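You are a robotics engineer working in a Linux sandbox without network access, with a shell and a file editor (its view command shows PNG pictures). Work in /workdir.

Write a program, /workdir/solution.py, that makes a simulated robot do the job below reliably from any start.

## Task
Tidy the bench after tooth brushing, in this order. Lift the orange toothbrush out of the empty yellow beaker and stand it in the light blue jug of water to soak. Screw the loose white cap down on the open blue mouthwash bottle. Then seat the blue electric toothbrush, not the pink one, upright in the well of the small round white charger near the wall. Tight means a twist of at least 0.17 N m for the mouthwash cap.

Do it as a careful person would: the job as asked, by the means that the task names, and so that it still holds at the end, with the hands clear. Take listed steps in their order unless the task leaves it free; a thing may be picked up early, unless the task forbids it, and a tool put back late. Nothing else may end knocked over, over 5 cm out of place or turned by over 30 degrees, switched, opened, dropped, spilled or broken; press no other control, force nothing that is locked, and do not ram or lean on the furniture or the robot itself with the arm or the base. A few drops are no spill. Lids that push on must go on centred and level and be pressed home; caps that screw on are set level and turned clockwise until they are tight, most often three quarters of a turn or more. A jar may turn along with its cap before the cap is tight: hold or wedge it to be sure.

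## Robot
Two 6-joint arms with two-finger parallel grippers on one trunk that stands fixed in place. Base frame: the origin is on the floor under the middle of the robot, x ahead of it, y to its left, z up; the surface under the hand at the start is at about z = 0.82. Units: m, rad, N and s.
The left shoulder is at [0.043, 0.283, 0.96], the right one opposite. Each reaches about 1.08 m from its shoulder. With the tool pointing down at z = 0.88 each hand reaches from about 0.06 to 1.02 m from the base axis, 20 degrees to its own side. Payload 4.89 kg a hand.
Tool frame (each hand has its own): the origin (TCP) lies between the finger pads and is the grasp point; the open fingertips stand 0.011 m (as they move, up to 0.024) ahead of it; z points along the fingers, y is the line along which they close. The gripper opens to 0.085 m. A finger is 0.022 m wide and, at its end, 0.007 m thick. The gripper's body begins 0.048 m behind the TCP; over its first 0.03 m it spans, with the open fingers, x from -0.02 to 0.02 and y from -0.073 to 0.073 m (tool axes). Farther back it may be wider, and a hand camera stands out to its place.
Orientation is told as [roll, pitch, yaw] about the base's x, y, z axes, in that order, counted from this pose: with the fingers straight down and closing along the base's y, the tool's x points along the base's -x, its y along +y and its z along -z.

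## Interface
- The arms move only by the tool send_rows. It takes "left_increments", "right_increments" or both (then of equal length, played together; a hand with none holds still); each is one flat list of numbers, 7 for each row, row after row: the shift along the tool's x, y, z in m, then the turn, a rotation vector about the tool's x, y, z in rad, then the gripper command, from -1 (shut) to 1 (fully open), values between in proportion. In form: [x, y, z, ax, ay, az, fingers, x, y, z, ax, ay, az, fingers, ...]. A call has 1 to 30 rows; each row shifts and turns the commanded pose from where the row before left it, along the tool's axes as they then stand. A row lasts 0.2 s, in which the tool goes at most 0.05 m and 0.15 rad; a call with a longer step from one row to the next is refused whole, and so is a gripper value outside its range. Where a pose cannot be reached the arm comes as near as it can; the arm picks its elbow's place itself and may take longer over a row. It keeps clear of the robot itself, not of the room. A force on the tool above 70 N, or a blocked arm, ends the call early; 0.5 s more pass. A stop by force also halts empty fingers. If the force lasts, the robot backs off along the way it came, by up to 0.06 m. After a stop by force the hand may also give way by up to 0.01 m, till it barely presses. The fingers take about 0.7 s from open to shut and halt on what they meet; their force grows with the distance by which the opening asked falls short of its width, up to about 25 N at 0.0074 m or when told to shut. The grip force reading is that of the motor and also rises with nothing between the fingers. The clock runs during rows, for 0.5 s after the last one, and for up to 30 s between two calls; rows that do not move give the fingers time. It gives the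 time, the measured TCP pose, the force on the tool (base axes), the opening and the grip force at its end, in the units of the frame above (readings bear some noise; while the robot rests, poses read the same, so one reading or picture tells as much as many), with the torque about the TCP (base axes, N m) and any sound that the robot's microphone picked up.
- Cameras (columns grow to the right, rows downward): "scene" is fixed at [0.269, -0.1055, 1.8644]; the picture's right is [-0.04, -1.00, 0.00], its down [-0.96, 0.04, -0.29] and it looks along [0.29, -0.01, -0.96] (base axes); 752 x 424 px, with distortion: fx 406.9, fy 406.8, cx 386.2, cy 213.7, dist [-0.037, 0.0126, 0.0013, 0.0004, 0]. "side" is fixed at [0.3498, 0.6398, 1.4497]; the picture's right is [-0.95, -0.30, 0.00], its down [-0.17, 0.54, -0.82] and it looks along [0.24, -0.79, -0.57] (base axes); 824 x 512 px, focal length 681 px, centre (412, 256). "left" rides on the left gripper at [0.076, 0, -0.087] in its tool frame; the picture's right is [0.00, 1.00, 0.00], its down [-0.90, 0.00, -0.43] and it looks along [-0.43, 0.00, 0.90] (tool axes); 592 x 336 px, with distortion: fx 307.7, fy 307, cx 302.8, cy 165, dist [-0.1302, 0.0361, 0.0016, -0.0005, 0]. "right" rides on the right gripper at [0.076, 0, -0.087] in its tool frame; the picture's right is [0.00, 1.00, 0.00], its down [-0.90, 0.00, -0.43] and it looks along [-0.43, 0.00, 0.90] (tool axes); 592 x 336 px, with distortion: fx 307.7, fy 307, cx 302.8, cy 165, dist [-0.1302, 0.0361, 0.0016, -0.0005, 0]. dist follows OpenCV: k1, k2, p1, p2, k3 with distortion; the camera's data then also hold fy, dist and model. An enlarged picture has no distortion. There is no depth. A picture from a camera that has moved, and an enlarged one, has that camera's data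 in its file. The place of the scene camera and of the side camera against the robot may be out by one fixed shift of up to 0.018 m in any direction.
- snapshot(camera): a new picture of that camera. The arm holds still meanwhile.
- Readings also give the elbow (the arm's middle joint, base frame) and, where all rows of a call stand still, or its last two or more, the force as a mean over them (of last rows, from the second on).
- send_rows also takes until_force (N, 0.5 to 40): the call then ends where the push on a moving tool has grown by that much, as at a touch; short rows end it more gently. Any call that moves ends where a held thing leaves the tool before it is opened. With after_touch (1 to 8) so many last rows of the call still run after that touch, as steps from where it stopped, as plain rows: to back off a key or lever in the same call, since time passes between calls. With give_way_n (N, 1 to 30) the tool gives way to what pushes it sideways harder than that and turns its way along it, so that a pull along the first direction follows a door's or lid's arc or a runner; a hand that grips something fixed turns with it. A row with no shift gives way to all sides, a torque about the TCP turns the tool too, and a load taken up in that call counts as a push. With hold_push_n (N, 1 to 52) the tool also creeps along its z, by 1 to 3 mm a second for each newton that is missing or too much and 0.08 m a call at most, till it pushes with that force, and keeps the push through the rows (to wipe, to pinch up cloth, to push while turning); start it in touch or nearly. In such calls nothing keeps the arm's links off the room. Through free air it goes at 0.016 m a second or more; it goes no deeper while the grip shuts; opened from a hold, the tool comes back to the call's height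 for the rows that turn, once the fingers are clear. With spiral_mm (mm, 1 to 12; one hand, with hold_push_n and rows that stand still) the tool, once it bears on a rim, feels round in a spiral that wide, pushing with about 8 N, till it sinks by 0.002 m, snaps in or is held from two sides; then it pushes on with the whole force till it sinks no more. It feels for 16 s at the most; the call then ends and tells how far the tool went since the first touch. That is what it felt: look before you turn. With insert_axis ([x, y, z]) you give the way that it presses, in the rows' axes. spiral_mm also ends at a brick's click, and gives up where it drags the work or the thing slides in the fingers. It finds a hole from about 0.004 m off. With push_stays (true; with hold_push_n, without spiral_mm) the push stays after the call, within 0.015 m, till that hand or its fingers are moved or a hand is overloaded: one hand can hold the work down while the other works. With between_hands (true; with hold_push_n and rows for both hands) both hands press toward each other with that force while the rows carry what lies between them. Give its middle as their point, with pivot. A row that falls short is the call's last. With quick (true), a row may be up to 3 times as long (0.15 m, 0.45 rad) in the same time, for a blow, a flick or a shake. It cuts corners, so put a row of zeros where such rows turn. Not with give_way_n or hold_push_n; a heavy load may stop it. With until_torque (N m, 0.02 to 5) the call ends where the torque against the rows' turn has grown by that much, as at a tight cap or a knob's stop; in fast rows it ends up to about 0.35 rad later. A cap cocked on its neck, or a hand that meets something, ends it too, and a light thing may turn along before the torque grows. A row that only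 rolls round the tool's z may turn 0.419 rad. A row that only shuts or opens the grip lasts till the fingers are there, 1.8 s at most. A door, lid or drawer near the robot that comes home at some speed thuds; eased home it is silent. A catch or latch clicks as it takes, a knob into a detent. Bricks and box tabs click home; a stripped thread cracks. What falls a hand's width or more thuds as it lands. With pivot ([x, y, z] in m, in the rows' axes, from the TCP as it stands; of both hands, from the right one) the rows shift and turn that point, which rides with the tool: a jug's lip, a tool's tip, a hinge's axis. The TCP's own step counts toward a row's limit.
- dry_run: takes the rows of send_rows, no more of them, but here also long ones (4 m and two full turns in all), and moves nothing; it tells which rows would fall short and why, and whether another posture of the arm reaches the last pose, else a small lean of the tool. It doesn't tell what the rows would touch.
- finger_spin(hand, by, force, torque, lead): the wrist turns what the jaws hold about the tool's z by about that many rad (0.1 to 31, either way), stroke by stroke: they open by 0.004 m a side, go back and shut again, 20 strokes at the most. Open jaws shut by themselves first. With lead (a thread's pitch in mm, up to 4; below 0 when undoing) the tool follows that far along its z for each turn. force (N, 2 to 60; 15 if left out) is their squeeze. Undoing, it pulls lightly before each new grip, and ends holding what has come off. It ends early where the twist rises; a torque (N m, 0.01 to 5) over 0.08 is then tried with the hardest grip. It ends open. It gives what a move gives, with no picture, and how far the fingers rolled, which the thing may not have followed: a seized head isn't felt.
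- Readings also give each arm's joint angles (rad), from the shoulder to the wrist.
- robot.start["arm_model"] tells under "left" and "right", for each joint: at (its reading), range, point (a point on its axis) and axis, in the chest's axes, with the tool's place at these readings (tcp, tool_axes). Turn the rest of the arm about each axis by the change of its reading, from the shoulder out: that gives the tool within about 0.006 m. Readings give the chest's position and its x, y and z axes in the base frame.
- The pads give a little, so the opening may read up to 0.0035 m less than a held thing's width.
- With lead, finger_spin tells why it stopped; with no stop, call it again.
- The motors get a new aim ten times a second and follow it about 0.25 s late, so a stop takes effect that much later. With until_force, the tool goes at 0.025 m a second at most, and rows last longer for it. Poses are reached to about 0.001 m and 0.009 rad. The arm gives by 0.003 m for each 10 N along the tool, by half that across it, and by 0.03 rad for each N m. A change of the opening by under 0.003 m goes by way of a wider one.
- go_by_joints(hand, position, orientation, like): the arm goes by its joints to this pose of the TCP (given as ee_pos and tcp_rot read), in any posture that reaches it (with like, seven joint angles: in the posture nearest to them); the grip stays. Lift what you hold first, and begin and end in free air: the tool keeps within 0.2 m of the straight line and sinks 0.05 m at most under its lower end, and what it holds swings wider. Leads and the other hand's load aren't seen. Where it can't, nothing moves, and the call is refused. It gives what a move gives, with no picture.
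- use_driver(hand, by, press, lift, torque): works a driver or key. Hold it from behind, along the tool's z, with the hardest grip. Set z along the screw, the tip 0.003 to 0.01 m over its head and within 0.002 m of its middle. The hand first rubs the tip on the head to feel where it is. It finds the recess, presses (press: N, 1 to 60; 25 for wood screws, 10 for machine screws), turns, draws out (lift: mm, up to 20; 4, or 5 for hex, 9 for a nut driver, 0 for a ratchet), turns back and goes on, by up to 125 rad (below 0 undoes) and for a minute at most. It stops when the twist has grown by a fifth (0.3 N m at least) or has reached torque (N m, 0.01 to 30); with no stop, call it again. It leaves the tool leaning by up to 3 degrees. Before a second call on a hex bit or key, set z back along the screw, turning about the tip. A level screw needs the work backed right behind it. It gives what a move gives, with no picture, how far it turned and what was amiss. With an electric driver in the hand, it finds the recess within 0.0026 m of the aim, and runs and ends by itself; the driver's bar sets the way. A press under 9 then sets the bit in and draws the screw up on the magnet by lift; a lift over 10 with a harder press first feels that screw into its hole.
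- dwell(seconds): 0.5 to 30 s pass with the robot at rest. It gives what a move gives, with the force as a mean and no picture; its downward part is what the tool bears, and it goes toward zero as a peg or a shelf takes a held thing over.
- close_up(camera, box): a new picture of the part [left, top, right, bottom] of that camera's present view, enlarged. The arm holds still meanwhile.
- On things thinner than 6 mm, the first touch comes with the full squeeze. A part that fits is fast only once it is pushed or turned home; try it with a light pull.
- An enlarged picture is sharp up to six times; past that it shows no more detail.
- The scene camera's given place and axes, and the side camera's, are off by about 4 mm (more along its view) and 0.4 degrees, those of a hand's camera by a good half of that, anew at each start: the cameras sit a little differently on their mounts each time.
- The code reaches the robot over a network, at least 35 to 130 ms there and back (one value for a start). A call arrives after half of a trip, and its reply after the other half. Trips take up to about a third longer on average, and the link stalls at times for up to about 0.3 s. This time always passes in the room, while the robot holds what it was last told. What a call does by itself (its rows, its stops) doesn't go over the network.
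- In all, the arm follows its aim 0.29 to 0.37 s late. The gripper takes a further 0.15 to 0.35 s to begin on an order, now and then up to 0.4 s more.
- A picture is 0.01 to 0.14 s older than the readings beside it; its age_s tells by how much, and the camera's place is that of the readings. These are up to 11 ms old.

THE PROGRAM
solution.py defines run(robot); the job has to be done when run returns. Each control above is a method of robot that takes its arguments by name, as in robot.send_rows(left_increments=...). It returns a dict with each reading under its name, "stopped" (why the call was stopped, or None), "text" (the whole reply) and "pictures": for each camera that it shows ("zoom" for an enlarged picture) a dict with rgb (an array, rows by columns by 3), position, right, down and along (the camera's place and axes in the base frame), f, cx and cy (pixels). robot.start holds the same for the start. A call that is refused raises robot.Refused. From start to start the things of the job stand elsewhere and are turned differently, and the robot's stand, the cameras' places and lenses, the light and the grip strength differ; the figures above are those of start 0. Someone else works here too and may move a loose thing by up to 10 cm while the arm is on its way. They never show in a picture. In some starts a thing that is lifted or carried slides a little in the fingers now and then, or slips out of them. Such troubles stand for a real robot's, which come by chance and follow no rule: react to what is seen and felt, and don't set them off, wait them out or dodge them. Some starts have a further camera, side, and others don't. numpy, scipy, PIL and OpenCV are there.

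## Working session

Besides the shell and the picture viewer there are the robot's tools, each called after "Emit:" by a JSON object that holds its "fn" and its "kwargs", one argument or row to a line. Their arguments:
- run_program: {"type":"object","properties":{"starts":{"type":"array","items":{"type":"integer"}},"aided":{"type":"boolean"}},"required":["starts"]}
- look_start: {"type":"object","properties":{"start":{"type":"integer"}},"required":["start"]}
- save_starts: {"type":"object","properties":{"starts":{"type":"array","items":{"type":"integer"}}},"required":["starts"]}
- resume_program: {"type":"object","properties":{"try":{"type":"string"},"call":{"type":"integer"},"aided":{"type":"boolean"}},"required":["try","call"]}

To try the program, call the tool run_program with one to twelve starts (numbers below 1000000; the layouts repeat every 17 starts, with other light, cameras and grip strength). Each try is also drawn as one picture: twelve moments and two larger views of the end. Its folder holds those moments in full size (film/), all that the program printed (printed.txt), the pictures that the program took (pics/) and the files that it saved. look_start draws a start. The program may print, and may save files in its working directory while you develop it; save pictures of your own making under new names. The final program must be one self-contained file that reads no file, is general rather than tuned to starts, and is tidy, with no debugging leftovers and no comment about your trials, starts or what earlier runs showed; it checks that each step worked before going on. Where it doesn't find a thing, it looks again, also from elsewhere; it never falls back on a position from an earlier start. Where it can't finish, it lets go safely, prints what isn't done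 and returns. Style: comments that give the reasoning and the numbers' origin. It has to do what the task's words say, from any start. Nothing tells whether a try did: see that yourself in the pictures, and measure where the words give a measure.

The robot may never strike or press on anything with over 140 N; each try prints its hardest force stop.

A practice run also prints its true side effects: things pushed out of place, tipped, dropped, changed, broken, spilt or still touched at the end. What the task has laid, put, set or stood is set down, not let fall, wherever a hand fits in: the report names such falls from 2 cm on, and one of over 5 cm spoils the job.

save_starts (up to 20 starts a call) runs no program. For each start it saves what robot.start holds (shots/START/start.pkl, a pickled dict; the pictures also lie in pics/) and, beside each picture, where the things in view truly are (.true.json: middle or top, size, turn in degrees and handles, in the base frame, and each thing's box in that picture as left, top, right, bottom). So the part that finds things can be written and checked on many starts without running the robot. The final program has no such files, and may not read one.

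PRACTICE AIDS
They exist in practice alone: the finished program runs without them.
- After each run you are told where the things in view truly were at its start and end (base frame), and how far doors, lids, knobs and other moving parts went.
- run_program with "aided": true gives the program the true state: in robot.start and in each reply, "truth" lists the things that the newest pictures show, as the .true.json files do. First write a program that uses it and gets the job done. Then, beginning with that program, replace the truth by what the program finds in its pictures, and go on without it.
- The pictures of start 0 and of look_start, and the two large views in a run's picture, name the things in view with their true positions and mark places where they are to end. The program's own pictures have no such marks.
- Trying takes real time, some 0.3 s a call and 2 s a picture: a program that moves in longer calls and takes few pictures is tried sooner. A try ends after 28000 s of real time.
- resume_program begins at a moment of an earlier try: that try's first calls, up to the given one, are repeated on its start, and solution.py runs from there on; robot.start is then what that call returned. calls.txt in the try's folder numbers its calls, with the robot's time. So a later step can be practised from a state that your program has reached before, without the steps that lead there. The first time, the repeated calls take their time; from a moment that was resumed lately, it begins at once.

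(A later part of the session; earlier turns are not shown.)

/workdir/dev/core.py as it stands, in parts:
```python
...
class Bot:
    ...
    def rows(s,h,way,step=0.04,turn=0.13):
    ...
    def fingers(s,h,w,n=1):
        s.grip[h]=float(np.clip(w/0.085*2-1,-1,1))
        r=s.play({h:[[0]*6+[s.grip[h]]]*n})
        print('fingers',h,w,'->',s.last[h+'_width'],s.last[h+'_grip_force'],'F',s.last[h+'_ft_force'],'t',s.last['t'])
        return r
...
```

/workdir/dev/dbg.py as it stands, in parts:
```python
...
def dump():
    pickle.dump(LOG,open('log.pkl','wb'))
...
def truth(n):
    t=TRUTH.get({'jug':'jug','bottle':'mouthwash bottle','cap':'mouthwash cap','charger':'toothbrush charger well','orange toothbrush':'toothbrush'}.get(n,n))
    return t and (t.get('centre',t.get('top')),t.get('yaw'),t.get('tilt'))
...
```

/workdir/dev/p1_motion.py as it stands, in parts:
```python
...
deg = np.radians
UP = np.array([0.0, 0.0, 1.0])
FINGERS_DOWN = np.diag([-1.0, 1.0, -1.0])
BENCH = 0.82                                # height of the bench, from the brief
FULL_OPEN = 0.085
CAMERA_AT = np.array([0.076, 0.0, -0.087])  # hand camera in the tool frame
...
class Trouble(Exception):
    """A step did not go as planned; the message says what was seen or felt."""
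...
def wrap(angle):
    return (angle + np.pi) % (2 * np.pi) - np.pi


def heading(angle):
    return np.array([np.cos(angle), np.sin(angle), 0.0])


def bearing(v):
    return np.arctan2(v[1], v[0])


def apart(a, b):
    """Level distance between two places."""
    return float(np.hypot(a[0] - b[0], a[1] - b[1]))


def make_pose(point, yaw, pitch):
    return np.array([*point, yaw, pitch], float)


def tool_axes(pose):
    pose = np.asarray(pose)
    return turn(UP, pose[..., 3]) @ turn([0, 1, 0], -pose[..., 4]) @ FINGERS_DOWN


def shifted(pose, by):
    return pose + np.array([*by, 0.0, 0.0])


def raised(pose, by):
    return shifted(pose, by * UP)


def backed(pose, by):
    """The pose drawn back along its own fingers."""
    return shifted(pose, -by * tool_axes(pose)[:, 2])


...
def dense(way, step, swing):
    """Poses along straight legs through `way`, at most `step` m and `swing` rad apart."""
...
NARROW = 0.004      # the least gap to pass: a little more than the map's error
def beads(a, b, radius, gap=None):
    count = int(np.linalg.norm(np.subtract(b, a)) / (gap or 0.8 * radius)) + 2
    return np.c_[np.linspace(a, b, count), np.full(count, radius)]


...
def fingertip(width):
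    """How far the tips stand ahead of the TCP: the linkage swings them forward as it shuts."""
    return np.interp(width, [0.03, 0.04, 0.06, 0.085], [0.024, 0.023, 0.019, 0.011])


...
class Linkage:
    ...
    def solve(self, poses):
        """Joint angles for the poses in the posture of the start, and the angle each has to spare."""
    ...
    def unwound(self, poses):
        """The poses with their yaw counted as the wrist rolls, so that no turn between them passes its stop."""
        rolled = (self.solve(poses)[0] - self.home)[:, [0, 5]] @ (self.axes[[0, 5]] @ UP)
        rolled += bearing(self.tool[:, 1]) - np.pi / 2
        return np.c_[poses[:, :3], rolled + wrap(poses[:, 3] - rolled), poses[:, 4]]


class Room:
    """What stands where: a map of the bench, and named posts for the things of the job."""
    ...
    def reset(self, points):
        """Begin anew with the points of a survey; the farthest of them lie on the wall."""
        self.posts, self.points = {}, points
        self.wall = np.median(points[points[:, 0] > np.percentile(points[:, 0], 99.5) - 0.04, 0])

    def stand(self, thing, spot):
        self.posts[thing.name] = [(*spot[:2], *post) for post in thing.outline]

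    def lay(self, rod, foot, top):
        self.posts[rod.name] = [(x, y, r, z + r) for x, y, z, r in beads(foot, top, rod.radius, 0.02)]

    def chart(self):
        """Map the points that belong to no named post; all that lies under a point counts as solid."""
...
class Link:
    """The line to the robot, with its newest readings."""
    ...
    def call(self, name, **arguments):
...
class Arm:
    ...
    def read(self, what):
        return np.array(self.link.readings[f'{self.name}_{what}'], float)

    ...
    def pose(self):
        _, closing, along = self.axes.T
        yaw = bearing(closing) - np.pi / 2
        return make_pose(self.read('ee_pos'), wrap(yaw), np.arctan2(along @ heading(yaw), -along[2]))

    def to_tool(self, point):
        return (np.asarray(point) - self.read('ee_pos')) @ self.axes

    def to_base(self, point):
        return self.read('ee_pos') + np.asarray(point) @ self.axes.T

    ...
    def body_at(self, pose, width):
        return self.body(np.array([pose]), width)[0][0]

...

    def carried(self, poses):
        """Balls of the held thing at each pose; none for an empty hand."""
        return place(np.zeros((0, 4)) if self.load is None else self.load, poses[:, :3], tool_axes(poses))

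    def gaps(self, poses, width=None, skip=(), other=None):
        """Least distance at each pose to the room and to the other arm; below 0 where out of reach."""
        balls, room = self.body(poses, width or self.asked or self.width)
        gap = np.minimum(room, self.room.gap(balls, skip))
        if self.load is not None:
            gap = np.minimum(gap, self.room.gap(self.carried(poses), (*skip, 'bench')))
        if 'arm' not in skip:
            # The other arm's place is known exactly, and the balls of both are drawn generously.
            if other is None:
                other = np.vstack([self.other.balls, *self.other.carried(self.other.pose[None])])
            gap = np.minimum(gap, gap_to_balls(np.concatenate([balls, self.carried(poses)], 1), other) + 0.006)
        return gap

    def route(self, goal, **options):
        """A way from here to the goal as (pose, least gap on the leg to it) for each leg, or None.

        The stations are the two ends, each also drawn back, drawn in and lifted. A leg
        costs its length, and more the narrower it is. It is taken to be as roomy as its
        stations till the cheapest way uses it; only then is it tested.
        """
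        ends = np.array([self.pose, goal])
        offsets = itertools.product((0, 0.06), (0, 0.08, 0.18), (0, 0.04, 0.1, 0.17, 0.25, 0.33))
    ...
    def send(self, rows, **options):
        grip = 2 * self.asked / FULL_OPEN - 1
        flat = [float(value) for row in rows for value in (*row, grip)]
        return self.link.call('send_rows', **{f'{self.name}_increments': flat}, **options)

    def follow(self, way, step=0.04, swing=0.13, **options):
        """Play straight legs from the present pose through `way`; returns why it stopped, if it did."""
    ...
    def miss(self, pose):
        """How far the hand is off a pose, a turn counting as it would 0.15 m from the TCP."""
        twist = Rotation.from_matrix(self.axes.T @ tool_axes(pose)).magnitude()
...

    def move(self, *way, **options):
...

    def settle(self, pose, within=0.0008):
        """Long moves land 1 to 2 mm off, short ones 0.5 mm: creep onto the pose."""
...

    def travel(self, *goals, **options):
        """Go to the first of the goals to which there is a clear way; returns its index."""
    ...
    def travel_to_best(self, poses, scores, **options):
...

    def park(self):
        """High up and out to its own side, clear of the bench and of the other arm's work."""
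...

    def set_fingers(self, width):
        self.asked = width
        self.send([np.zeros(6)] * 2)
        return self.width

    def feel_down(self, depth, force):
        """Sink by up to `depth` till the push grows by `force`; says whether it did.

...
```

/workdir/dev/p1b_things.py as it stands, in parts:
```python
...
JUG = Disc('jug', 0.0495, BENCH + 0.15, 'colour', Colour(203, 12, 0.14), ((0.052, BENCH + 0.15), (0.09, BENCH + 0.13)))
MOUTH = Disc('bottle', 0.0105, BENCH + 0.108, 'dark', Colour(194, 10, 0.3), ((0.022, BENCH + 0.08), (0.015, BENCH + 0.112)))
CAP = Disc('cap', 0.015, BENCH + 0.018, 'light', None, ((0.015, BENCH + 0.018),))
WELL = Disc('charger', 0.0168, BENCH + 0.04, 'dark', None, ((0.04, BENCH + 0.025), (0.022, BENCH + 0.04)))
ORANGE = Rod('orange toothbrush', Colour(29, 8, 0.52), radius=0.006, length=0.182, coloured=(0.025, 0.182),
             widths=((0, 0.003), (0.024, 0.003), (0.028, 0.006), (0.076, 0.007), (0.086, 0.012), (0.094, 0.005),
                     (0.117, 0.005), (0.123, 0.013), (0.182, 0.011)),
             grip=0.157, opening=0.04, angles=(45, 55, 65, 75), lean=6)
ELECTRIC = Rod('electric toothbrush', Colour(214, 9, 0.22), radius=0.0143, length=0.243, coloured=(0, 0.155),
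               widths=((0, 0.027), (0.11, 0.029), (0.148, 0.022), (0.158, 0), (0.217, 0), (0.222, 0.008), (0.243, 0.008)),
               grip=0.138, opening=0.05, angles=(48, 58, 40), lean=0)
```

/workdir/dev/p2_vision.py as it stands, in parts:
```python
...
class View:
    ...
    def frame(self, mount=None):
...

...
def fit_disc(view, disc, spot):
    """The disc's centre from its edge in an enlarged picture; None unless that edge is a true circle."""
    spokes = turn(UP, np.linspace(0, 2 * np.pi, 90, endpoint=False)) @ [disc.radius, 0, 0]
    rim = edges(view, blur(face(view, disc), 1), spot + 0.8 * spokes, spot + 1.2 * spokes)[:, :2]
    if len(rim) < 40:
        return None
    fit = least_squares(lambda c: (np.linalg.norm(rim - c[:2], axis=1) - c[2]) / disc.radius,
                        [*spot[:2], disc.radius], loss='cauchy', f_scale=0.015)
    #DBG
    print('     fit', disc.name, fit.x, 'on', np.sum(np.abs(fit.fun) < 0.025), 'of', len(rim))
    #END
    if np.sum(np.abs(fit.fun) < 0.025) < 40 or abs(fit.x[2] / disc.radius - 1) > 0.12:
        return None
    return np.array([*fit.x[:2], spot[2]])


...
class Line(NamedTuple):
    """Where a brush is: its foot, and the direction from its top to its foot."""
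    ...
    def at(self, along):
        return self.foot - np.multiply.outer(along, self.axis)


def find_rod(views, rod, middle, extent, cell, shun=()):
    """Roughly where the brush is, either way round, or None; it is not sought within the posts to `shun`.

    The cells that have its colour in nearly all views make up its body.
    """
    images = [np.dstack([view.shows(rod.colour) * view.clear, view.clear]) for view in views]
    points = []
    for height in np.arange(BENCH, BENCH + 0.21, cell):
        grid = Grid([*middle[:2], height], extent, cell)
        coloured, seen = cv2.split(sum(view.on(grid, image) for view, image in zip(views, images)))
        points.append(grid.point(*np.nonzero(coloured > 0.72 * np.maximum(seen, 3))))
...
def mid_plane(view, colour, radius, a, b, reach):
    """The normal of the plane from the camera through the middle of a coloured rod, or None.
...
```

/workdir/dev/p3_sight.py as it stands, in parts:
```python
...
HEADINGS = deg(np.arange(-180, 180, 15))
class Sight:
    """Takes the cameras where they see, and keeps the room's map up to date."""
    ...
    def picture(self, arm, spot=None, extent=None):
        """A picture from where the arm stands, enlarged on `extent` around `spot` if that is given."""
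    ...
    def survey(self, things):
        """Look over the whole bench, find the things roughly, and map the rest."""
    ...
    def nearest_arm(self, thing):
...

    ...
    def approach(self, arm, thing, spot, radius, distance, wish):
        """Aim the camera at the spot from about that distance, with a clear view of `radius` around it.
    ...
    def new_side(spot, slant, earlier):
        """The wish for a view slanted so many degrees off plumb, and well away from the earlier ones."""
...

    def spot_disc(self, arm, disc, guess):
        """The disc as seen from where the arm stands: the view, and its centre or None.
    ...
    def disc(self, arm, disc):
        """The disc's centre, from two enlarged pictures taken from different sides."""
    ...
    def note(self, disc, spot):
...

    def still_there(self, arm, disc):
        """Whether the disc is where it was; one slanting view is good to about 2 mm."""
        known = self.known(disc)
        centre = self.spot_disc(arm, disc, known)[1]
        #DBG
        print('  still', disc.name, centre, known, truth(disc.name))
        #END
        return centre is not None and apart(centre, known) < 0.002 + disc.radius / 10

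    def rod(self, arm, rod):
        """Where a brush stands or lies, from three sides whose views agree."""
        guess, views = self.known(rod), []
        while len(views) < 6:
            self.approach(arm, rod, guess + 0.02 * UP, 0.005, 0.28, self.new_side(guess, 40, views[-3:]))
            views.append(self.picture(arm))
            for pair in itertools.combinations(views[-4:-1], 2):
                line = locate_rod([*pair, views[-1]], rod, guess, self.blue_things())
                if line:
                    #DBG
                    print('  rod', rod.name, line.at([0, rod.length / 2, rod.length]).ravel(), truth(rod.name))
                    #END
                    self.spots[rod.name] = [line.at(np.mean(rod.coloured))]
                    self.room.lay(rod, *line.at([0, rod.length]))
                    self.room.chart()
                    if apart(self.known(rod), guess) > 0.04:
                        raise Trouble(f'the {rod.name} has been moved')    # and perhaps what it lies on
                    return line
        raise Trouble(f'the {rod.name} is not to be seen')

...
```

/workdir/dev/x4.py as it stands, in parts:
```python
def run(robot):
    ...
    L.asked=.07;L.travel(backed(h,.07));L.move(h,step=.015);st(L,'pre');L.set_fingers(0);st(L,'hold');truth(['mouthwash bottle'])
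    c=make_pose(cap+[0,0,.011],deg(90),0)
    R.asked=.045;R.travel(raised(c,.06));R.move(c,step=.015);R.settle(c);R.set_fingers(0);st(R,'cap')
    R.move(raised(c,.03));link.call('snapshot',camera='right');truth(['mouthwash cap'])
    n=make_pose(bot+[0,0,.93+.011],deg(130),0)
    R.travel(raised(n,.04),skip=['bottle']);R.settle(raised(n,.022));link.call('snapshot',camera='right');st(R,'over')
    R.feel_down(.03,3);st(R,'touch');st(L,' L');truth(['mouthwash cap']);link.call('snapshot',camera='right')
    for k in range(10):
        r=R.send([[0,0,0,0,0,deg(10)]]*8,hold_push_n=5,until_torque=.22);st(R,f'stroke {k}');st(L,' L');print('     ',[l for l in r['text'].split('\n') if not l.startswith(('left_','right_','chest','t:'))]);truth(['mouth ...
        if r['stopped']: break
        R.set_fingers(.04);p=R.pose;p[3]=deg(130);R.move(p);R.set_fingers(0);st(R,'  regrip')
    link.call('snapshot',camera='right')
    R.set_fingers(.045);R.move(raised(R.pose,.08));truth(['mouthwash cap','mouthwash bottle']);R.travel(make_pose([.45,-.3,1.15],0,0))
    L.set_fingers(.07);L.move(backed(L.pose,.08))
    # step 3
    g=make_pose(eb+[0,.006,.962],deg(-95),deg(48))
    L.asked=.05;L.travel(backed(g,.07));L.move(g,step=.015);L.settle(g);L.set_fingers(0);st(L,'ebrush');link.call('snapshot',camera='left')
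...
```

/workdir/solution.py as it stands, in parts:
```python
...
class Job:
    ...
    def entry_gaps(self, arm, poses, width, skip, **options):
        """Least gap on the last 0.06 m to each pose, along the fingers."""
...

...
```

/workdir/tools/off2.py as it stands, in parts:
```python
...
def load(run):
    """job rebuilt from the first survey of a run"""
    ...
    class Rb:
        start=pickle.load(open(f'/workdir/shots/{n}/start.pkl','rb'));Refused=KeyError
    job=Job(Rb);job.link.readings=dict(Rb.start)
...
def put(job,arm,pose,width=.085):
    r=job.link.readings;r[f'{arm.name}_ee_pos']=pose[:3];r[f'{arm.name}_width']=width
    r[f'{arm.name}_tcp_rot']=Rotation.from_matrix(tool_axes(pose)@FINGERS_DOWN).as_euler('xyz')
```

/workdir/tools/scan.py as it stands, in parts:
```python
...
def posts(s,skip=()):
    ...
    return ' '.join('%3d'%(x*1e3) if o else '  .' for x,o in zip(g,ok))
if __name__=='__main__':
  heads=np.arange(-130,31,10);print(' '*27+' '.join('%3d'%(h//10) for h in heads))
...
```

```bash
cd /workdir && python3 - <<'EOF'
p=open('dev/p3_sight.py').read()
old=p[p.index("    def still_there"):p.index("    def rod(self")]
new='''    def disc_stays(self, arm, disc):
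        """Whether the disc is still where it was; one slanting view is good to about 2 mm."""
        known = self.known(disc)
        centre = self.spot_disc(arm, disc, known)[1]
        #DBG
        print('  stays', disc.name, centre, known, truth(disc.name))
        #END
        if centre is not None and apart(centre, known) > 0.003 + disc.radius / 10:
            self.note(disc, centre)
            return False
        return centre is not None

    def other_sees(self, arm, disc):
        """Whether the other hand, looking past this one, sees the disc still where it was."""
        self.approach(arm.other, disc, self.known(disc), disc.radius, 0.25, self.new_side(self.known(disc), 25, []))
        return self.disc_stays(arm.other, disc)

    def rod_stays(self, arm, rod, line):
        """Whether the hand, about to grip, sees the brush still where it was."""
        view, ends = self.picture(arm), line.at(rod.coloured)
        normal = mid_plane(view, rod.colour, rod.radius, *ends, 0.008)
        #DBG
        print('  stays', rod.name, normal is not None and (ends - view.position) @ normal, slide_rod([view], rod, line)[0].foot - line.foot, truth(rod.name))
        #END
        return (normal is not None and np.abs((ends - view.position) @ normal).max() < 0.004
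                and np.linalg.norm(slide_rod([view], rod, line)[0].foot - line.foot) < 0.01)

'''
p=p.replace(old,new)
open('dev/p3_sight.py','w').write(p)
p=open('dev/p1_motion.py').read()
p=p.replace('''    def set_fingers(self, width):''','''    def rise(self):
        """Straight up: the one way that is safe when the map is out of date."""
        way = np.array([raised(self.pose, by) for by in np.arange(0, 0.16, 0.01)])
        gaps = self.gaps(way)
        free = np.logical_and.accumulate((gaps > min(NARROW, gaps[0] - 0.002)) & (way[:, 2] < 1.2))
        if free[1]:
            self.move(way[free][-1], step=0.02)

    def set_fingers(self, width):''')
open('dev/p1_motion.py','w').write(p)
EOF
cat > dev/p4_job.py <<'EOF'


# ---------------------------------------------------------------------------
# The job
# ---------------------------------------------------------------------------
ENOUGH = 0.018          # a gap at which a grip is as good as one in the open
HOVER = 0.035           # a brush waits this far over a rim, so that the rim can be seen under it
BOTTLE_RADIUS = 0.022
SHUT_CAP = CAP._replace(name='bottle', height=BENCH + 0.112, outline=MOUTH.outline)
OVER_CAP = 0.011        # the TCP over the cap's top: the pads then cover 13 of its 18 mm
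# Side holds on the bottle as (height, pitch): camera underneath, or on top. Both
# keep the hand just off the bench and its pads below the bottle's shoulder.
HOLDS = ((BENCH + 0.053, deg(58)), (BENCH + 0.05, deg(-70)))
STROKE = 5              # steps of HEADINGS, 75 degrees: more would swing the hand into the other
TIGHT = 0.22            # N m; the job asks for 0.17, and the wrist reads to about 0.03


def side_holds(spot):
    """Each side hold from each heading. The bottle's axis lies 0.01 m ahead of the TCP, where the pads are."""
    return np.array([make_pose([*spot[:2], height] - 0.01 * np.sign(pitch) * heading(yaw), yaw, pitch)
                     for height, pitch in HOLDS for yaw in HEADINGS])


def top_grips(spot, top):
    """The grip from above, at each heading, on a cap whose top is at that height."""
    return np.array([make_pose([*spot[:2], top + OVER_CAP], yaw, 0) for yaw in HEADINGS])


def bottle_balls(spot):
    return beads([*spot[:2], BENCH + 0.01], [*spot[:2], MOUTH.height - 0.015], BOTTLE_RADIUS)


class Job:
    def __init__(self, robot):
        self.link, self.room = Link(robot), Room()
        self.arms = left, right = Arm('left', self.link, self.room), Arm('right', self.link, self.room)
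        left.other, right.other = right, left
        self.sight = Sight(self.link, self.room, self.arms)
        self.put_back = {}      # for each arm that holds something, how it would put that down again

    # ----- gripping -----
    def take(self, arm, name, widths, load):
        """Shut the fingers, and check by their opening that they hold the thing."""
        opening, width = arm.asked, arm.set_fingers(0)
        if not widths[0] < width < widths[1]:
            self.release(arm, max(opening, min(FULL_OPEN, width + 0.02)))
            raise Trouble(f'the fingers shut to {width:.3f} m, so they missed the {name}')
        arm.bear(load)
        self.room.posts.pop(name, None)

    def release(self, arm, opening):
        """Open, and draw back along the fingers."""
        arm.set_fingers(opening)
        arm.load = None
        self.put_back.pop(arm, None)
        arm.move(backed(arm.pose, 0.06), step=0.015)

    # ----- the two brushes -----
    def stances(self, arm, rod, disc, held, floor):
        """Poses that stand the brush on `floor`, and the gap at each; `held` is in the tool frame."""
        pitch = np.arctan2(held.axis[0], held.axis[2]) - deg(rod.lean)
        poses = np.array([make_pose(floor, yaw, pitch) for yaw in deg(np.arange(-180, 180, 7.5))])
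        poses[:, :3] -= tool_axes(poses) @ held.foot
        hovering = raised(poses, disc.height + HOVER - floor[2])
        gaps = np.minimum(arm.entry_gaps(poses, rod.opening, (disc.name, rod.name, 'arm', 'load')),
                          arm.gaps(hovering, rod.opening, (rod.name, 'arm', 'load')))
        return poses, np.where(gaps > NARROW, gaps, -np.inf)

    def plan_grip(self, arm, rod, disc, line, floor):
        """The clearest grip on the brush from which it can also be stood on `floor`."""
        dip, best = np.arcsin(-line.axis[2]), (-np.inf, None)
        for rank, angle in enumerate(deg(rod.angles)):
            # The fingers close square to the brush, with the camera on the side of its foot.
            pitch = angle + dip - np.pi / 2
            yaws = deg(np.arange(-180, 180, 7.5)) if dip > deg(85) else [wrap(bearing(line.axis) + np.pi)]
            poses = np.array([backed(make_pose(line.at(rod.grip), yaw, pitch), 0.008) for yaw in yaws])
            # On the bench, the pads' lowest corner must stay 2 mm above it.
            corner = poses[0, 2] - fingertip(0) * np.cos(pitch) - 0.011 * abs(np.sin(pitch))
            poses[:, 2] += max(0, BENCH + 0.002 - corner)
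            gaps = arm.entry_gaps(poses, rod.opening, (rod.name,))
            grip = poses[np.argmax(gaps)]
            standing = self.stances(arm, rod, disc, line.seen_from(grip), floor)[1]
            score = min(gaps.max(), standing.max(), ENOUGH) - 0.002 * rank
            #DBG
            print('    grip', np.degrees(grip[3:]).round(), gaps.max().round(3), 'stand', standing.max().round(3))
            #END
            if gaps.max() > NARROW and score > best[0]:
                best = score, grip
        if best[1] is None:
            raise Trouble(f'there is no room to take the {rod.name} to the {disc.name}')
        return best[1]

    def pick_brush(self, arm, rod, disc, floor):
        """Grip the brush and lift it clear; returns where it is in the tool frame."""
        line = self.sight.rod(arm, rod)
        grip = self.plan_grip(arm, rod, disc, line, floor)
        arm.asked = rod.opening
        arm.travel(backed(grip, 0.06))
        if not self.sight.rod_stays(arm, rod, line):
            raise Trouble(f'the {rod.name} has been moved')
        arm.move(grip, step=0.015)
        arm.settle(grip)
        self.take(arm, rod.name, (rod.radius, 2 * rod.radius + 0.004), line.balls(rod))
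        held = line.seen_from(arm.pose)
        arm.move(raised(grip, 0.06), step=0.012)
        return held

    def stand_brush(self, rod, disc, depth):
        """Take a brush and stand it `depth` below the rim of the jug or the charger."""
        arm = self.sight.nearest_arm(disc)
        arm.other.park()
        floor = self.sight.disc(arm, disc) - depth * UP
        held = self.pick_brush(arm, rod, disc, floor)
        waiting, hovering = arm.pose, False
        for _ in range(8):
            if hovering and not self.sight.other_sees(arm, disc):
                arm.other.park()
                arm.travel(waiting)
                floor, hovering = self.sight.disc(arm.other, disc) - depth * UP, False
            line = self.sight.held(arm, rod, held.placed(arm.pose))
            held = line.seen_from(arm.pose)
            arm.bear(line.balls(rod))
            poses, gaps = self.stances(arm, rod, disc, held, floor)
            scores = gaps - 0.005 * np.abs(wrap(poses[:, 3] - arm.pose[3]))
            above = raised(poses, depth + HOVER)
            best = np.argmax(scores)
            if not (hovering and arm.miss(above[best]) < 0.008):
                arm.other.park()
                arm.travel_to_best(above, scores)
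                hovering = True
            elif self.lower_brush(arm, poses[best], depth):
                self.release(arm, rod.opening)
                self.room.posts[rod.name] = [(*floor[:2], disc.radius + 0.02 * bool(rod.lean), floor[2] + rod.length)]
                #DBG
                self.sight.picture(arm); print('  end', truth(rod.name), truth(disc.name))
                #END
                return
        raise Trouble(f'the {rod.name} would not go into the {disc.name}')

    def lower_brush(self, arm, stance, depth):
        """Lower the brush till it stands; if it lands on anything but the floor, lift it again."""
        arm.settle(raised(stance, depth + 0.01))
        stopped = arm.follow([raised(stance, min(depth + 0.01, 0.03))], step=0.005, until_force=3)
        stopped = stopped or arm.feel_down(arm.pose[2] - stance[2] + 0.012, 2.5)
        #DBG
        print('  short by', arm.pose[2] - stance[2], arm.read('ft_force'), arm.width)
        #END
        # Half the depth of the well tells its floor from its rim.
        if stopped and abs(arm.pose[2] - stance[2]) < 0.013:
            return True
        arm.move(raised(arm.pose, stance[2] + depth + HOVER - arm.pose[2]), step=0.012)
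        return False

    def soak_brush(self):
        self.stand_brush(ORANGE, JUG, 0.146)

    def dock_brush(self):
        self.stand_brush(ELECTRIC, WELL, 0.026)

    # ----- the cap -----
    def stroke_gaps(self, turner, spot, skip=(), **options):
        """For each heading, the least gap in a stroke on the cap that begins there."""
        poses = top_grips(spot, SHUT_CAP.height)
        gaps = np.minimum(*(turner.gaps(raised(poses, by), 0.04, ('bottle', 'cap', *skip), **options) for by in (0, 0.04)))
        # A stroke must not cross the wrist's stop, where the last joint's angle jumps.
        roll = turner.linkage.solve(poses)[0][:, 5]
        return np.where(np.abs(roll - np.roll(roll, STROKE)) < np.pi,
                        np.min([np.roll(gaps, k) for k in range(STROKE + 1)], 0), -1)

    def plan_hold(self, mouth, cap):
        """Which hand holds the bottle, and where it brings it so that the other can pick and turn the cap.

        The plan with the widest least gap wins, a carry of 0.1 m costing as much as 5 mm
        of gap; most often none is needed. Returns the holder, its pose before and after
        the carry, and the yaw at which the strokes begin.
        """
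        grips, best = side_holds(mouth), (NARROW - 0.015, None)
        entries = {arm: arm.entry_gaps(grips, 0.07, ('bottle', 'arm')).clip(max=ENOUGH) for arm in self.arms}
        swings = np.abs(wrap(grips[:, None, 3] - grips[:, 3])) + 9 * (grips[:, None, 4] != grips[:, 4])
        shifts = np.array(list(itertools.product(np.arange(-10, 11) * 0.025, np.arange(-10, 11) * 0.025, [0])))
        for shift in sorted(shifts, key=np.linalg.norm):
            spot, toll = mouth + shift, 0.05 * np.linalg.norm(shift)
            # The bench is known to reach as far forward as the bottle and the cap stand.
            if ENOUGH - toll <= best[0] or spot[0] < min(mouth[0], cap[0]) - 0.001:
                continue
            path = self.room.gap(np.array([bottle_balls(p) for p in np.linspace(mouth, spot, 20)]), ('bottle', 'bench'))
            if path.min() < min(0.012, path[0] - 0.001):
                continue
            ends = side_holds(spot)
            for holder in self.arms:
                alone = min(entries[holder].max(), self.stroke_gaps(holder.other, spot, ('arm',)).max())
                if alone < max(NARROW, best[0] + toll):
                    continue
                bounds = np.minimum.outer(entries[holder], holder.gaps(ends, 2 * BOTTLE_RADIUS, ('bottle', 'arm')))
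                bounds = np.where(swings < deg(80), bounds.clip(max=alone), -1)
                tolls = toll + 0.003 * swings
                for i, j in zip(*np.unravel_index(np.argsort(tolls - bounds, None)[:12], bounds.shape)):
                    if bounds[i, j] < max(NARROW, best[0] + tolls[i, j] + 0.0005):
                        break
                    way = holder.linkage.unwound(np.array([grips[i], ends[j]]))
                    others = holder.body_at(tuple(ends[j]), 2 * BOTTLE_RADIUS)
                    strokes = self.stroke_gaps(holder.other, spot, other=others)
                    picks = holder.other.entry_gaps(top_grips(cap, CAP.height), 0.045, ('bottle', 'cap'),
                                                    other=np.vstack([others, bottle_balls(spot) + [0, 0, 0, 0.006]]))
                    gap = min(bounds[i, j], strokes.max(), picks.max(),
                              holder.gaps(dense(way, 0.02, 0.15), 2 * BOTTLE_RADIUS, ('bottle', 'arm')).min())
                    if gap > NARROW and gap - tolls[i, j] > best[0]:
                        best = gap - tolls[i, j], (holder, way, HEADINGS[np.argmax(strokes)])
                        #DBG
                        print('    plan', holder.name, shift[:2], np.degrees(way[:, 3:]).ravel().round(), 'bound %.3f strokes %.3f picks %.3f gap %.3f' % (bounds[i, j], strokes.max(), picks.max(), gap))
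                        #END
        if best[1] is None:
            raise Trouble('there is no room to hold the bottle and turn its cap')
        return best[1]

    def carry_bottle(self, holder, goal):
        """Along the bench, 4 mm above it: an open bottle must have nowhere to fall."""
        if holder.miss(goal) > 0.01:
            holder.other.park()
            holder.move(raised(holder.pose, 0.004), raised(goal, 0.004), step=0.01, swing=0.07)
            holder.feel_down(0.008, 2)
            # Let go for a moment, so that it stands flat on the bench whatever it did in the fingers.
            holder.set_fingers(0.055)
            holder.settle(goal)
            holder.set_fingers(0)

    def pick_cap(self, turner, first):
        cap = self.sight.disc(turner, CAP)
        grips = top_grips(cap, CAP.height)
        gaps = turner.entry_gaps(grips, 0.045, ('cap',))
        scores = np.where(gaps > 0.002, gaps.clip(max=0.03) - 0.002 * np.abs(wrap(HEADINGS - first)), -np.inf)
        turner.asked = 0.045
        grip = grips[turner.travel_to_best(raised(grips, 0.06), scores)]
        if not self.sight.disc_stays(turner, CAP):
            raise Trouble('the cap has been moved')
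        turner.move(grip, step=0.015)
        turner.settle(grip)
        self.take(turner, 'cap', (0.025, 0.033), np.array([[*cap[:2], CAP.height - 0.006, CAP.radius]]))
        #DBG
        self.probe(turner, 'taken')
        #END
        turner.move(raised(grip, 0.03), step=0.012)
        #DBG
        self.probe(turner, 'lifted')
        #END

    #DBG
    def probe(self, arm, tag):
        self.sight.picture(arm, arm.to_base([0, 0, OVER_CAP]), 0.03); t = truth('cap')
        print('  cap', tag, t, t and arm.to_tool(t[0]), arm.width, truth('bottle'))
    #END

    def screw_cap(self, turner, mouth, first):
        def at(height):
            return make_pose([*mouth[:2], height], first, 0)
        on_rim = MOUTH.height + 0.018 + OVER_CAP
        turner.travel(at(on_rim + 0.03))
        turner.move(at(on_rim + 0.012))
        turner.settle(at(on_rim + 0.012))
        #DBG
        self.probe(turner, 'over')
        #END
        turner.feel_down(0.03, 2.5)
        touch = turner.pose[2]
        r = turner.send([np.zeros(6)] * 3, hold_push_n=8, spiral_mm=4)
        #DBG
        self.probe(turner, 'set'); print('  touch', touch - on_rim, 'sank', touch - turner.pose[2], turner.pose, r['text'].split('\n')[-1][:300])
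        #END
        turned = 0
        while turned < deg(900):
            before = turner.pose[3]
            stopped = turner.send([[0, 0, 0, 0, 0, deg(7.5)]] * 2 * STROKE, hold_push_n=5, until_torque=TIGHT)['stopped']
            turned += wrap(before - turner.pose[3])
            #DBG
            print('  stroke', np.degrees(turned).round(), turner.pose[:3], turner.read('ft_force'), turner.read('torque')[2], turner.other.read('torque')[2])
            #END
            if stopped:
                break
            height = max(turner.pose[2], SHUT_CAP.height + OVER_CAP)
            turner.set_fingers(0.04)
            turner.move(at(height))
            turner.settle(at(height))
            if not 0.025 < turner.set_fingers(0) < 0.033:
                raise Trouble('the cap is no longer on the neck')
        #DBG
        for _ in range(2): self.link.call('dwell', seconds=0.5); print('   twist', turner.read('torque')[2], turner.other.read('torque')[2])
        #END
        self.release(turner, 0.045)

    def cap_bottle(self):
        looker = self.sight.nearest_arm(MOUTH)
        looker.other.park()
        mouth = self.sight.disc(looker, MOUTH)
        #DBG
        t0 = time.process_time()
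        #END
        holder, (home, work), first = self.plan_hold(mouth, self.sight.known(CAP))
        turner = holder.other
        #DBG
        print('  hold', holder.name, home[:3], np.degrees(home[3:]), work[:3], np.degrees(work[3:]), 'first', np.degrees(first), 'time', round(time.process_time() - t0, 1))
        #END
        turner.park()
        holder.asked = 0.07
        holder.travel(backed(home, 0.06))
        if not self.sight.other_sees(holder, MOUTH):
            raise Trouble('the bottle has been moved')
        holder.move(home, step=0.012)
        self.take(holder, 'bottle', (0.039, 0.047), bottle_balls(mouth))
        neck = holder.to_tool(mouth)
        self.carry_bottle(holder, work)
        self.sight.note(MOUTH, holder.to_base(neck))
        mouth = self.sight.disc(turner, MOUTH)
        self.pick_cap(turner, first)
        self.screw_cap(turner, mouth, first)
        self.sight.spots['bottle'] = [np.array([*mouth[:2], SHUT_CAP.height])]
        self.sight.disc(turner, SHUT_CAP)
        self.carry_bottle(holder, home)
        self.sight.note(MOUTH, holder.to_base(neck))
        self.release(holder, 0.07)


def run(robot):
    job = Job(robot)
    #DBG
    things = (JUG, MOUTH, CAP, WELL, ORANGE, ELECTRIC)
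    try:
        job.sight.survey(things)
        for step in (job.soak_brush, job.cap_bottle, job.dock_brush):
            for attempt in range(2):
                try:
                    step(); print('DONE', step.__name__, job.link.readings['t'], time.process_time()); break
                except Trouble as e:
                    print('TROUBLE', step.__name__, e)
                    for a in job.arms:
                        job.sight.picture(a)
                    if any(a.load is not None and a.width > .004 for a in job.arms): return
                    for a in job.arms: a.load = None; a.rise()
                    job.sight.survey(things)
        for a in job.arms: a.park()
    finally: dump()
    #END
EOF
python3 - <<'EOF'
p=open('/workdir/dev/p1_motion.py').read()
p=p.replace('''        if self.load is not None:
            gap = np.minimum(gap, self.room.gap(self.carried(poses), (*skip, 'bench')))''','''        if self.load is not None and 'load' not in skip:
            gap = np.minimum(gap, self.room.gap(self.carried(poses), (*skip, 'bench')))''')
p=p.replace('''    def route(self, goal''','''    def entry_gaps(self, poses, *details, **options):
        """Least gap on the last 0.06 m to each pose, along the fingers."""
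        return np.min([self.gaps(backed(poses, by), *details, **options) for by in (0, 0.03, 0.06)], 0)

    def route(self, goal''')
p=p.replace('''    def carried(self, poses):''','''    def bear(self, balls):
        """Note that the hand holds a thing that fills these balls now."""
        self.load = np.c_[self.to_tool(balls[:, :3]), balls[:, 3]]

    def carried(self, poses):''')
p=p.replace('''    return pose + np.array([*by, 0.0, 0.0])''','''    return pose + np.concatenate([by, np.zeros_like(by)[..., :2]], -1)''')
p=p.replace("-by * tool_axes(pose)[:, 2])","-by * tool_axes(pose)[..., 2])")
p=p.replace('''    def lay(self, rod, foot, top):
        self.posts[rod.name] = [(x, y, r, z + r) for x, y, z, r in beads(foot, top, rod.radius, 0.02)]''','''    def lay(self, rod, line):
        self.posts[rod.name] = [(x, y, r, z + r) for x, y, z, r in line.balls(rod)]''')
open('/workdir/dev/p1_motion.py','w').write(p)
p=open('/workdir/dev/p2_vision.py').read()
p=p.replace('''        return self.foot - np.multiply.outer(along, self.axis)
''','''        return self.foot - np.multiply.outer(along, self.axis)

    def balls(self, rod):
        return beads(*self.at([rod.radius, rod.length - rod.radius]), rod.radius, 0.012)

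    def seen_from(self, pose):
        """The same line in the frame of a tool at that pose."""
        return Line((self.foot - pose[:3]) @ tool_axes(pose), self.axis @ tool_axes(pose))

    def placed(self, pose):
        """The way back: from the tool's frame to the base's."""
        return Line(pose[:3] + tool_axes(pose) @ self.foot, tool_axes(pose) @ self.axis)
''')
p=p.replace("if len(rim) < 40:","if len(rim) < 33:").replace("0.025) < 40 or","0.025) < 33 or")
open('/workdir/dev/p2_vision.py','w').write(p)
p=open('/workdir/dev/p3_sight.py').read()
p=p.replace("self.room.lay(rod, *line.at([0, rod.length]))","self.room.lay(rod, line)")
open('/workdir/dev/p3_sight.py','w').write(p)
EOF
cat > tools/kin.py <<'EOF'
"""kin.py N...: the job's planning on saved maps, with a robot that does as told and eyes that are never wrong"""
exec(open('/workdir/tools/off2.py').read())
import io,contextlib,types
class Fake:
    Refused=KeyError
    def __init__(s,n): s.start=pickle.load(open(f'/workdir/shots/{n}/start.pkl','rb'));s.r=dict(s.start);s.calls=0;s.strokes=0
    def send_rows(s,**k):
        a='left' if 'left_increments' in k else 'right';rows=np.reshape(k[a+'_increments'],(-1,7));s.calls+=1;s.r=r=dict(s.r,stopped=None,text='')
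        p=np.array(r[a+'_ee_pos']);R=Rotation.from_euler('xyz',r[a+'_tcp_rot']).as_matrix()@FINGERS_DOWN
        assert len(rows)<=30 and np.linalg.norm(rows[:,:3],axis=1).max()<=.05 and np.linalg.norm(rows[:,3:6],axis=1).max()<=.15
        for row in rows: p=p+R@row[:3];R=R@Rotation.from_rotvec(row[3:6]).as_matrix()
        r[a+'_ee_pos']=p;r[a+'_tcp_rot']=Rotation.from_matrix(R@FINGERS_DOWN).as_euler('xyz');r['t']=round(r['t']+.2*len(rows)+.5,1)
        w=(rows[-1,6]+1)/2*.085
        r[a+'_width']=w if w>0 else r[a+'_width'] if s.shut.get(a) else {40:.012 if p[1]<s.capy-.05 else .0295,50:.027,70:.0435,55:.0435,45:.0295}[round(r[a+'_width']*1000)];s.shut[a]=w<=0
        if 'until_torque' in k:
            s.strokes+=1
            if s.strokes==5: r['stopped']='torque'
        return r
    shut={}
    def dwell(s,**k): return s.r
def feel(self,depth,force): self.move(raised(self.pose,-(depth-(.004 if depth<.01 else .012))));return 'touch'
Arm.feel_down=feel
Sight.picture=lambda self,arm,*a:types.SimpleNamespace(position=arm.to_base(CAMERA_AT))
Sight.spot_disc=lambda self,arm,disc,guess:(self.picture(arm),guess)
Sight.rod_stays=lambda *a:True
Job.probe=lambda *a:0
def locate_rod(views,rod,guess,shun):
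    c=np.array(truth(rod.name)[0]);return Line(c+[0,-.091,-.004],np.array([0,-1.,0])) if rod is ORANGE else Line(c-[0,0,.1215],-UP)
fit_rod=lambda v,rod,line,r:line
slide_rod=lambda v,rod,line:(line,1)
def setup(n):
    d=pickle.load(open(f'/workdir/out/sv{n}.pkl','rb'));TRUTH.clear();TRUTH.update(d['truth']);rb=Fake(n);rb.shut={};job=Job(rb)
    job.room.reset(d['points'].astype(float));job.sight.spots=d['spots'];rb.capy=d['spots']['cap'][0][1]-.08
    job.sight.spots[ORANGE.name]=[np.array(truth(ORANGE.name)[0])+[0,.012,0]]
    for t in (JUG,MOUTH,CAP,WELL): job.room.stand(t,d['spots'][t.name][0])
    job.room.chart();return job,rb
if __name__=='__main__':
  for n in [int(a) for a in sys.argv[1:] if a.isdigit()]:
    job,rb=setup(n);o=io.StringIO();res=[]
    for step in (job.soak_brush,job.cap_bottle,job.dock_brush):
        if any(a.isalpha() for a in sys.argv[1:]) and step.__name__.split('_')[0] not in sys.argv: continue
        t=time.process_time();o2=io.StringIO()
        try:
            with contextlib.redirect_stdout(o2): step()
            r='ok'
        except Trouble as e:
            r='TROUBLE '+str(e)
            for a in job.arms: a.load=None;put(job,a,make_pose([.35,.6*a.side,1.2],0,0));rb.r=job.link.readings
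        s=o2.getvalue();o.write(s);g=[float(x) for m in re.findall(r'gaps \[(.*?)\]',s) for x in m.split(',')]
        res.append(f"{step.__name__[:4]} {r} {time.process_time()-t:.0f}s min {min(g,default=0)} noroute {s.count('gaps None')}")
    print(n,' | '.join(res),'t',rb.r['t'],'calls',rb.calls,flush=True);open(f'/workdir/out/kin{n}.txt','w').write(o.getvalue())
EOF
timeout 550 python3 tools/kin.py 9 && cut -c1-170 out/kin9.txt | grep -v 'disc\|stays'
```

```text
9 soak TROUBLE the fingers shut to 0.029 m, so they missed the orange toothbrush 3s min 0.031 noroute 0 | cap_ ok 4s min 0.018 noroute 0 | dock ok 7s min 0.009 noroute 0 t 174.6 calls 74
   left travel to [0.35 0.6  1.2 ] [0. 0.] gaps [0.04] t 0.0
   right travel to [ 0.489 -0.495  1.159] [  0. -22.] gaps [0.04] t 2.7
   right travel to [ 0.458 -0.503  1.16 ] [ 30. -12.] gaps [0.04] t 5.4
   right travel to [ 0.418 -0.107  1.081] [30. 18.] gaps [0.04] t 7.1
   right travel to [ 0.547 -0.142  1.081] [120.  18.] gaps [0.04] t 10.0
   right travel to [0.547 0.022 1.081] [-120.   18.] gaps [0.04] t 13.1
  rod orange toothbrush [ 0.5   -0.163  0.914  0.5   -0.072  0.914  0.5    0.019  0.914] ([0.5, -0.072, 0.918], -90.0, 0)
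    grip [ 90. -45.] 0.013 stand 0.035
    grip [ 90. -35.] 0.012 stand 0.025
    grip [ 90. -25.] 0.012 stand 0.021
    grip [ 90. -15.] 0.013 stand 0.021
   right travel to [0.5   0.042 0.962] [ 90. -45.] gaps [0.04, 0.031] t 20.9
   left travel to [0.444 0.249 1.041] [ 0. -1.] gaps [0.04] t 33.7
   left travel to [0.456 0.264 1.041] [-75.  -1.] gaps [0.04] t 36.4
    plan left [0. 0.] [ 30. -70.  30. -70.] bound 0.018 strokes 0.021 picks 0.020 gap 0.018
  hold left [0.4689 0.2537 0.87  ] [ 30. -70.] [0.4689 0.2537 0.87  ] [ 30. -70.] first 59.99999999999999 time 0.2
   left travel to [0.518 0.282 0.891] [ 30. -70.] gaps [0.036, 0.018] t 39.1
   right travel to [0.44  0.229 1.067] [45. -1.] gaps [0.04, 0.03] t 44.2
   right travel to [0.449 0.237 1.041] [45. -1.] gaps [0.038] t 52.3
   right travel to [0.446 0.257 1.041] [-30.  -1.] gaps [0.031] t 53.2
   right travel to [0.452 0.09  0.959] [-30.  -1.] gaps [0.031] t 56.1
   right travel to [0.474 0.099 0.959] [-105.   -1.] gaps [0.04] t 57.8
   right travel to [0.469 0.08  0.909] [60.  0.] gaps [0.036, 0.027] t 60.5
   right travel to [0.46  0.249 0.987] [60.  0.] gaps [0.022, 0.034, 0.04, 0.023] t 70.1
  touch -0.006000000000000005 sank 0.0 [0.4602 0.2487 0.951  1.0472 0.    ] 
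  stroke 75.0 [0.4602 0.2487 0.951 ] [ 0.8  0.3 -0.6] 0.0 0.03
  stroke 150.0 [0.4602 0.2487 0.951 ] [ 0.8  0.3 -0.6] 0.0 0.03
  stroke 225.0 [0.4602 0.2487 0.951 ] [ 0.8  0.3 -0.6] 0.0 0.03
  stroke 300.0 [0.4602 0.2487 0.951 ] [ 0.8  0.3 -0.6] 0.0 0.03
   stopped: torque
  stroke 375.0 [0.4602 0.2487 0.951 ] [ 0.8  0.3 -0.6] 0.0 0.03
   stopped: torque
   twist 0.0 0.03
   stopped: torque
   twist 0.0 0.03
   right travel to [0.44  0.249 1.053] [ 0. -1.] gaps [0.03] t 110.6
   right travel to [0.455 0.23  1.053] [75. -1.] gaps [0.03] t 111.9
   right travel to [ 0.35 -0.6   1.2 ] [0. 0.] gaps [0.036] t 117.2
   left travel to [0.859 0.137 1.029] [30.  9.] gaps [0.018, 0.031, 0.04, 0.04, 0.03] t 122.3
   left travel to [0.851 0.195 1.029] [-15.   9.] gaps [0.027] t 128.2
   left travel to [0.672 0.102 1.104] [45. 18.] gaps [0.03, 0.04, 0.039] t 130.3
   left travel to [0.769 0.335 1.104] [-90.  18.] gaps [0.04] t 134.0
   left travel to [0.595 0.299 1.032] [-30.  42.] gaps [0.04] t 138.3
  rod electric toothbrush [0.77   0.2    0.8195 0.77   0.2    0.941  0.77   0.2    1.0625] ([0.77, 0.2, 0.941], -90.0, 0)
    grip [-38.  48.] 0.009 stand 0.015
    grip [-68.  58.] 0.006 stand 0.007
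    grip [-45.  40.] 0.015 stand 0.034
   left travel to [0.739 0.231 1.01 ] [-45.  40.] gaps [0.04, 0.038, 0.021] t 140.8
   right travel to [0.654 0.084 1.057] [45. 42.] gaps [0.04] t 148.0
  held electric toothbrush foot moved [0. 0. 0.] turned 0.0 mid [0.77  0.2   1.001] ([0.77, 0.2, 0.941], -90.0, 0)
   right travel to [ 0.35 -0.6   1.2 ] [0. 0.] gaps [0.04] t 152.7
   left travel to [0.92  0.176 1.039] [-15.  40.] gaps [0.009, 0.03, 0.037, 0.015] t 157.4
   right travel to [0.843 0.033 1.075] [60. 18.] gaps [0.04] t 162.9
   right travel to [0.882 0.017 1.072] [75. 42.] gaps [0.04] t 167.8
  held electric toothbrush foot moved [0. 0. 0.] turned 0.0 mid [0.9247 0.175  1.0165] ([0.77, 0.2, 0.941], -90.0, 0)
  short by 0.0 [ 0.7  1.  -1.1] 0.027
  end ([0.77, 0.2, 0.941], -90.0, 0) ([0.925, 0.175, 0.834], -90.0, None)
```

```bash
cd /workdir && sed -i 's/{40:.012 if p\[1\]<s.capy-.05 else .0295/{40:.012 if R[2,2]>-.95 else .0295/' tools/kin.py && (python3 tools/kin.py 0 1 2 3 4 5 6 7 > /tmp/a.txt 2>&1 &  python3 tools/kin.py 8 9 10 11 12 13 14 16 > /tmp/b.txt 2>&1; wait); cat /tmp/a.txt /tmp/b.txt; for n in 0 1 2 3 4 5 6 7 8 9 10 11 12 13 14 16; do echo "$n $(grep ' plan ' out/kin$n.txt | tail -1 | cut -c5-) $(grep -o 'time .*' out/kin$n.txt) | $(grep '  grip' out/kin$n.txt | tail -3 | sed 's/  *grip//' | tr '\n' ' ')"; done
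```

```text
0 soak ok 8s min 0.03 noroute 1 | cap_ ok 37s min 0.013 noroute 0 | dock ok 4s min 0.007 noroute 0 t 230.6 calls 94
1 soak ok 7s min 0.027 noroute 0 | cap_ ok 18s min 0.013 noroute 0 | dock ok 4s min 0.011 noroute 0 t 216.7 calls 85
2 soak ok 6s min 0.029 noroute 0 | cap_ ok 6s min -0.024 noroute 0 | dock ok 5s min 0.01 noroute 0 t 245.5 calls 93
3 soak ok 7s min 0.026 noroute 0 | cap_ ok 3s min 0.013 noroute 0 | dock ok 4s min 0.012 noroute 0 t 234.6 calls 88
4 soak ok 4s min 0.031 noroute 0 | cap_ TROUBLE there is no room to hold the bottle and turn its cap 3s min 0.013 noroute 0 | dock ok 4s min 0.01 noroute 0 t 130.8 calls 44
5 soak ok 5s min 0.026 noroute 0 | cap_ TROUBLE there is no room to hold the bottle and turn its cap 12s min 0.013 noroute 0 | dock ok 4s min 0.01 noroute 0 t 134.6 calls 44
6 soak ok 6s min 0.03 noroute 1 | cap_ TROUBLE there is no clear way for the right arm 7s min 0.013 noroute 8 | dock ok 4s min 0.008 noroute 0 t 166.0 calls 54
7 soak ok 5s min 0.029 noroute 0 | cap_ TROUBLE there is no room to hold the bottle and turn its cap 40s min 0.013 noroute 0 | dock ok 5s min 0.005 noroute 0 t 135.6 calls 44
8 soak ok 11s min 0.031 noroute 1 | cap_ ok 18s min 0.013 noroute 0 | dock ok 6s min 0.009 noroute 0 t 238.4 calls 94
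9 soak ok 7s min 0.023 noroute 0 | cap_ ok 3s min 0.013 noroute 0 | dock ok 5s min 0.009 noroute 0 t 213.8 calls 84
10 soak ok 8s min 0.031 noroute 1 | cap_ TROUBLE there is no room to hold the bottle and turn its cap 3s min 0.013 noroute 0 | dock ok 5s min 0.01 noroute 0 t 133.6 calls 44
11 soak ok 6s min 0.029 noroute 1 | cap_ TROUBLE there is no room to hold the bottle and turn its cap 1s min 0.013 noroute 0 | dock ok 4s min 0.008 noroute 0 t 130.6 calls 44
12 soak ok 8s min 0.018 noroute 1 | cap_ TROUBLE there is no room to hold the bottle and turn its cap 4s min 0.013 noroute 0 | dock ok 4s min 0.008 noroute 0 t 134.7 calls 45
13 soak ok 6s min 0.031 noroute 1 | cap_ ok 4s min 0.013 noroute 0 | dock ok 4s min 0.012 noroute 0 t 225.3 calls 85
14 soak ok 5s min 0.029 noroute 0 | cap_ TROUBLE there is no room to hold the bottle and turn its cap 15s min 0.013 noroute 0 | dock ok 4s min 0.009 noroute 0 t 141.5 calls 45
16 soak ok 5s min 0.029 noroute 0 | cap_ TROUBLE there is no clear way for the right arm 0s min 0 noroute 1 | dock ok 4s min 0.008 noroute 0 t 111.1 calls 39
0 plan left [-0.025  0.05 ] [-15.  58. -30.  58.] bound 0.018 strokes 0.016 picks 0.009 gap 0.007 time 33.4 |  [-120.   48.] 0.01 stand 0.029  [-120.   58.] 0.007 stand 0.029  [-128.   40.] 0.014 stand 0.028 
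1 plan left [0. 0.] [ 60. -70.  60. -70.] bound 0.018 strokes 0.021 picks 0.010 gap 0.010 time 15.4 |  [-38.  48.] 0.008 stand 0.031  [-68.  58.] 0.001 stand 0.03  [-38.  40.] 0.008 stand 0.031 
2 plan left [-0.1   -0.025] [-120.   58. -135.   58.] bound 0.017 strokes 0.016 picks 0.019 gap 0.006 time 3.5 |  [-112.   48.] 0.019 stand 0.029  [-112.   58.] 0.018 stand 0.026  [-128.   40.] 0.023 stand 0.029 
3 plan left [0. 0.] [ 75. -70.  75. -70.] bound 0.018 strokes 0.021 picks 0.018 gap 0.018 time 0.2 |  [-98.  48.] 0.037 stand 0.034  [-98.  58.] 0.037 stand 0.01  [-98.  40.] 0.037 stand 0.04 
4   |  [-68.  48.] 0.01 stand 0.015  [-68.  58.] 0.005 stand 0.017  [-53.  40.] 0.015 stand 0.015 
5   |  [-128.   48.] 0.008 stand 0.024  [-120.   58.] 0.007 stand 0.019  [-128.   40.] 0.01 stand 0.029 
6 plan left [ 0.    -0.025] [ 30. -70.  30. -70.] bound 0.018 strokes 0.021 picks 0.015 gap 0.015 time 4.1 |  [-105.   48.] 0.02 stand 0.009  [-105.   58.] 0.021 stand -inf  [-120.   40.] 0.021 stand 0.014 
7   |  [-75.  48.] 0.012 stand 0.005  [-75.  58.] 0.013 stand 0.007  [-128.   40.] 0.014 stand 0.006 
8 plan left [0.    0.025] [ 60. -70.  60. -70.] bound 0.018 strokes 0.021 picks 0.011 gap 0.011 time 14.6 |  [-105.   48.] 0.022 stand 0.034  [-105.   58.] 0.022 stand 0.021  [-105.   40.] 0.023 stand 0.04 
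9 plan left [0. 0.] [ 30. -70.  30. -70.] bound 0.018 strokes 0.021 picks 0.021 gap 0.018 time 0.2 |  [-38.  48.] 0.009 stand 0.015  [-68.  58.] 0.006 stand 0.007  [-45.  40.] 0.015 stand 0.034 
10   |  [-112.   48.] 0.023 stand 0.031  [-112.   58.] 0.023 stand 0.033  [-112.   40.] 0.023 stand 0.029 
11   |  [-90.  48.] 0.021 stand 0.027  [-90.  58.] 0.021 stand 0.017  [-112.   40.] 0.021 stand 0.04 
12   |  [-38.  48.] 0.01 stand 0.034  [-120.   58.] 0.007 stand 0.024  [-38.  40.] 0.012 stand 0.04 
13 plan left [0. 0.] [-0. 58. -0. 58.] bound 0.012 strokes 0.016 picks 0.016 gap 0.012 time 0.7 |  [-120.   48.] 0.015 stand 0.031  [-112.   58.] 0.012 stand 0.033  [-128.   40.] 0.018 stand 0.029 
14   |  [-120.   48.] 0.01 stand 0.019  [-112.   58.] 0.006 stand 0.011  [-45.  40.] 0.013 stand 0.033 
16   |  [-38.  48.] 0.011 stand 0.034  [-120.   58.] 0.006 stand 0.034  [-38.  40.] 0.015 stand 0.034 
```

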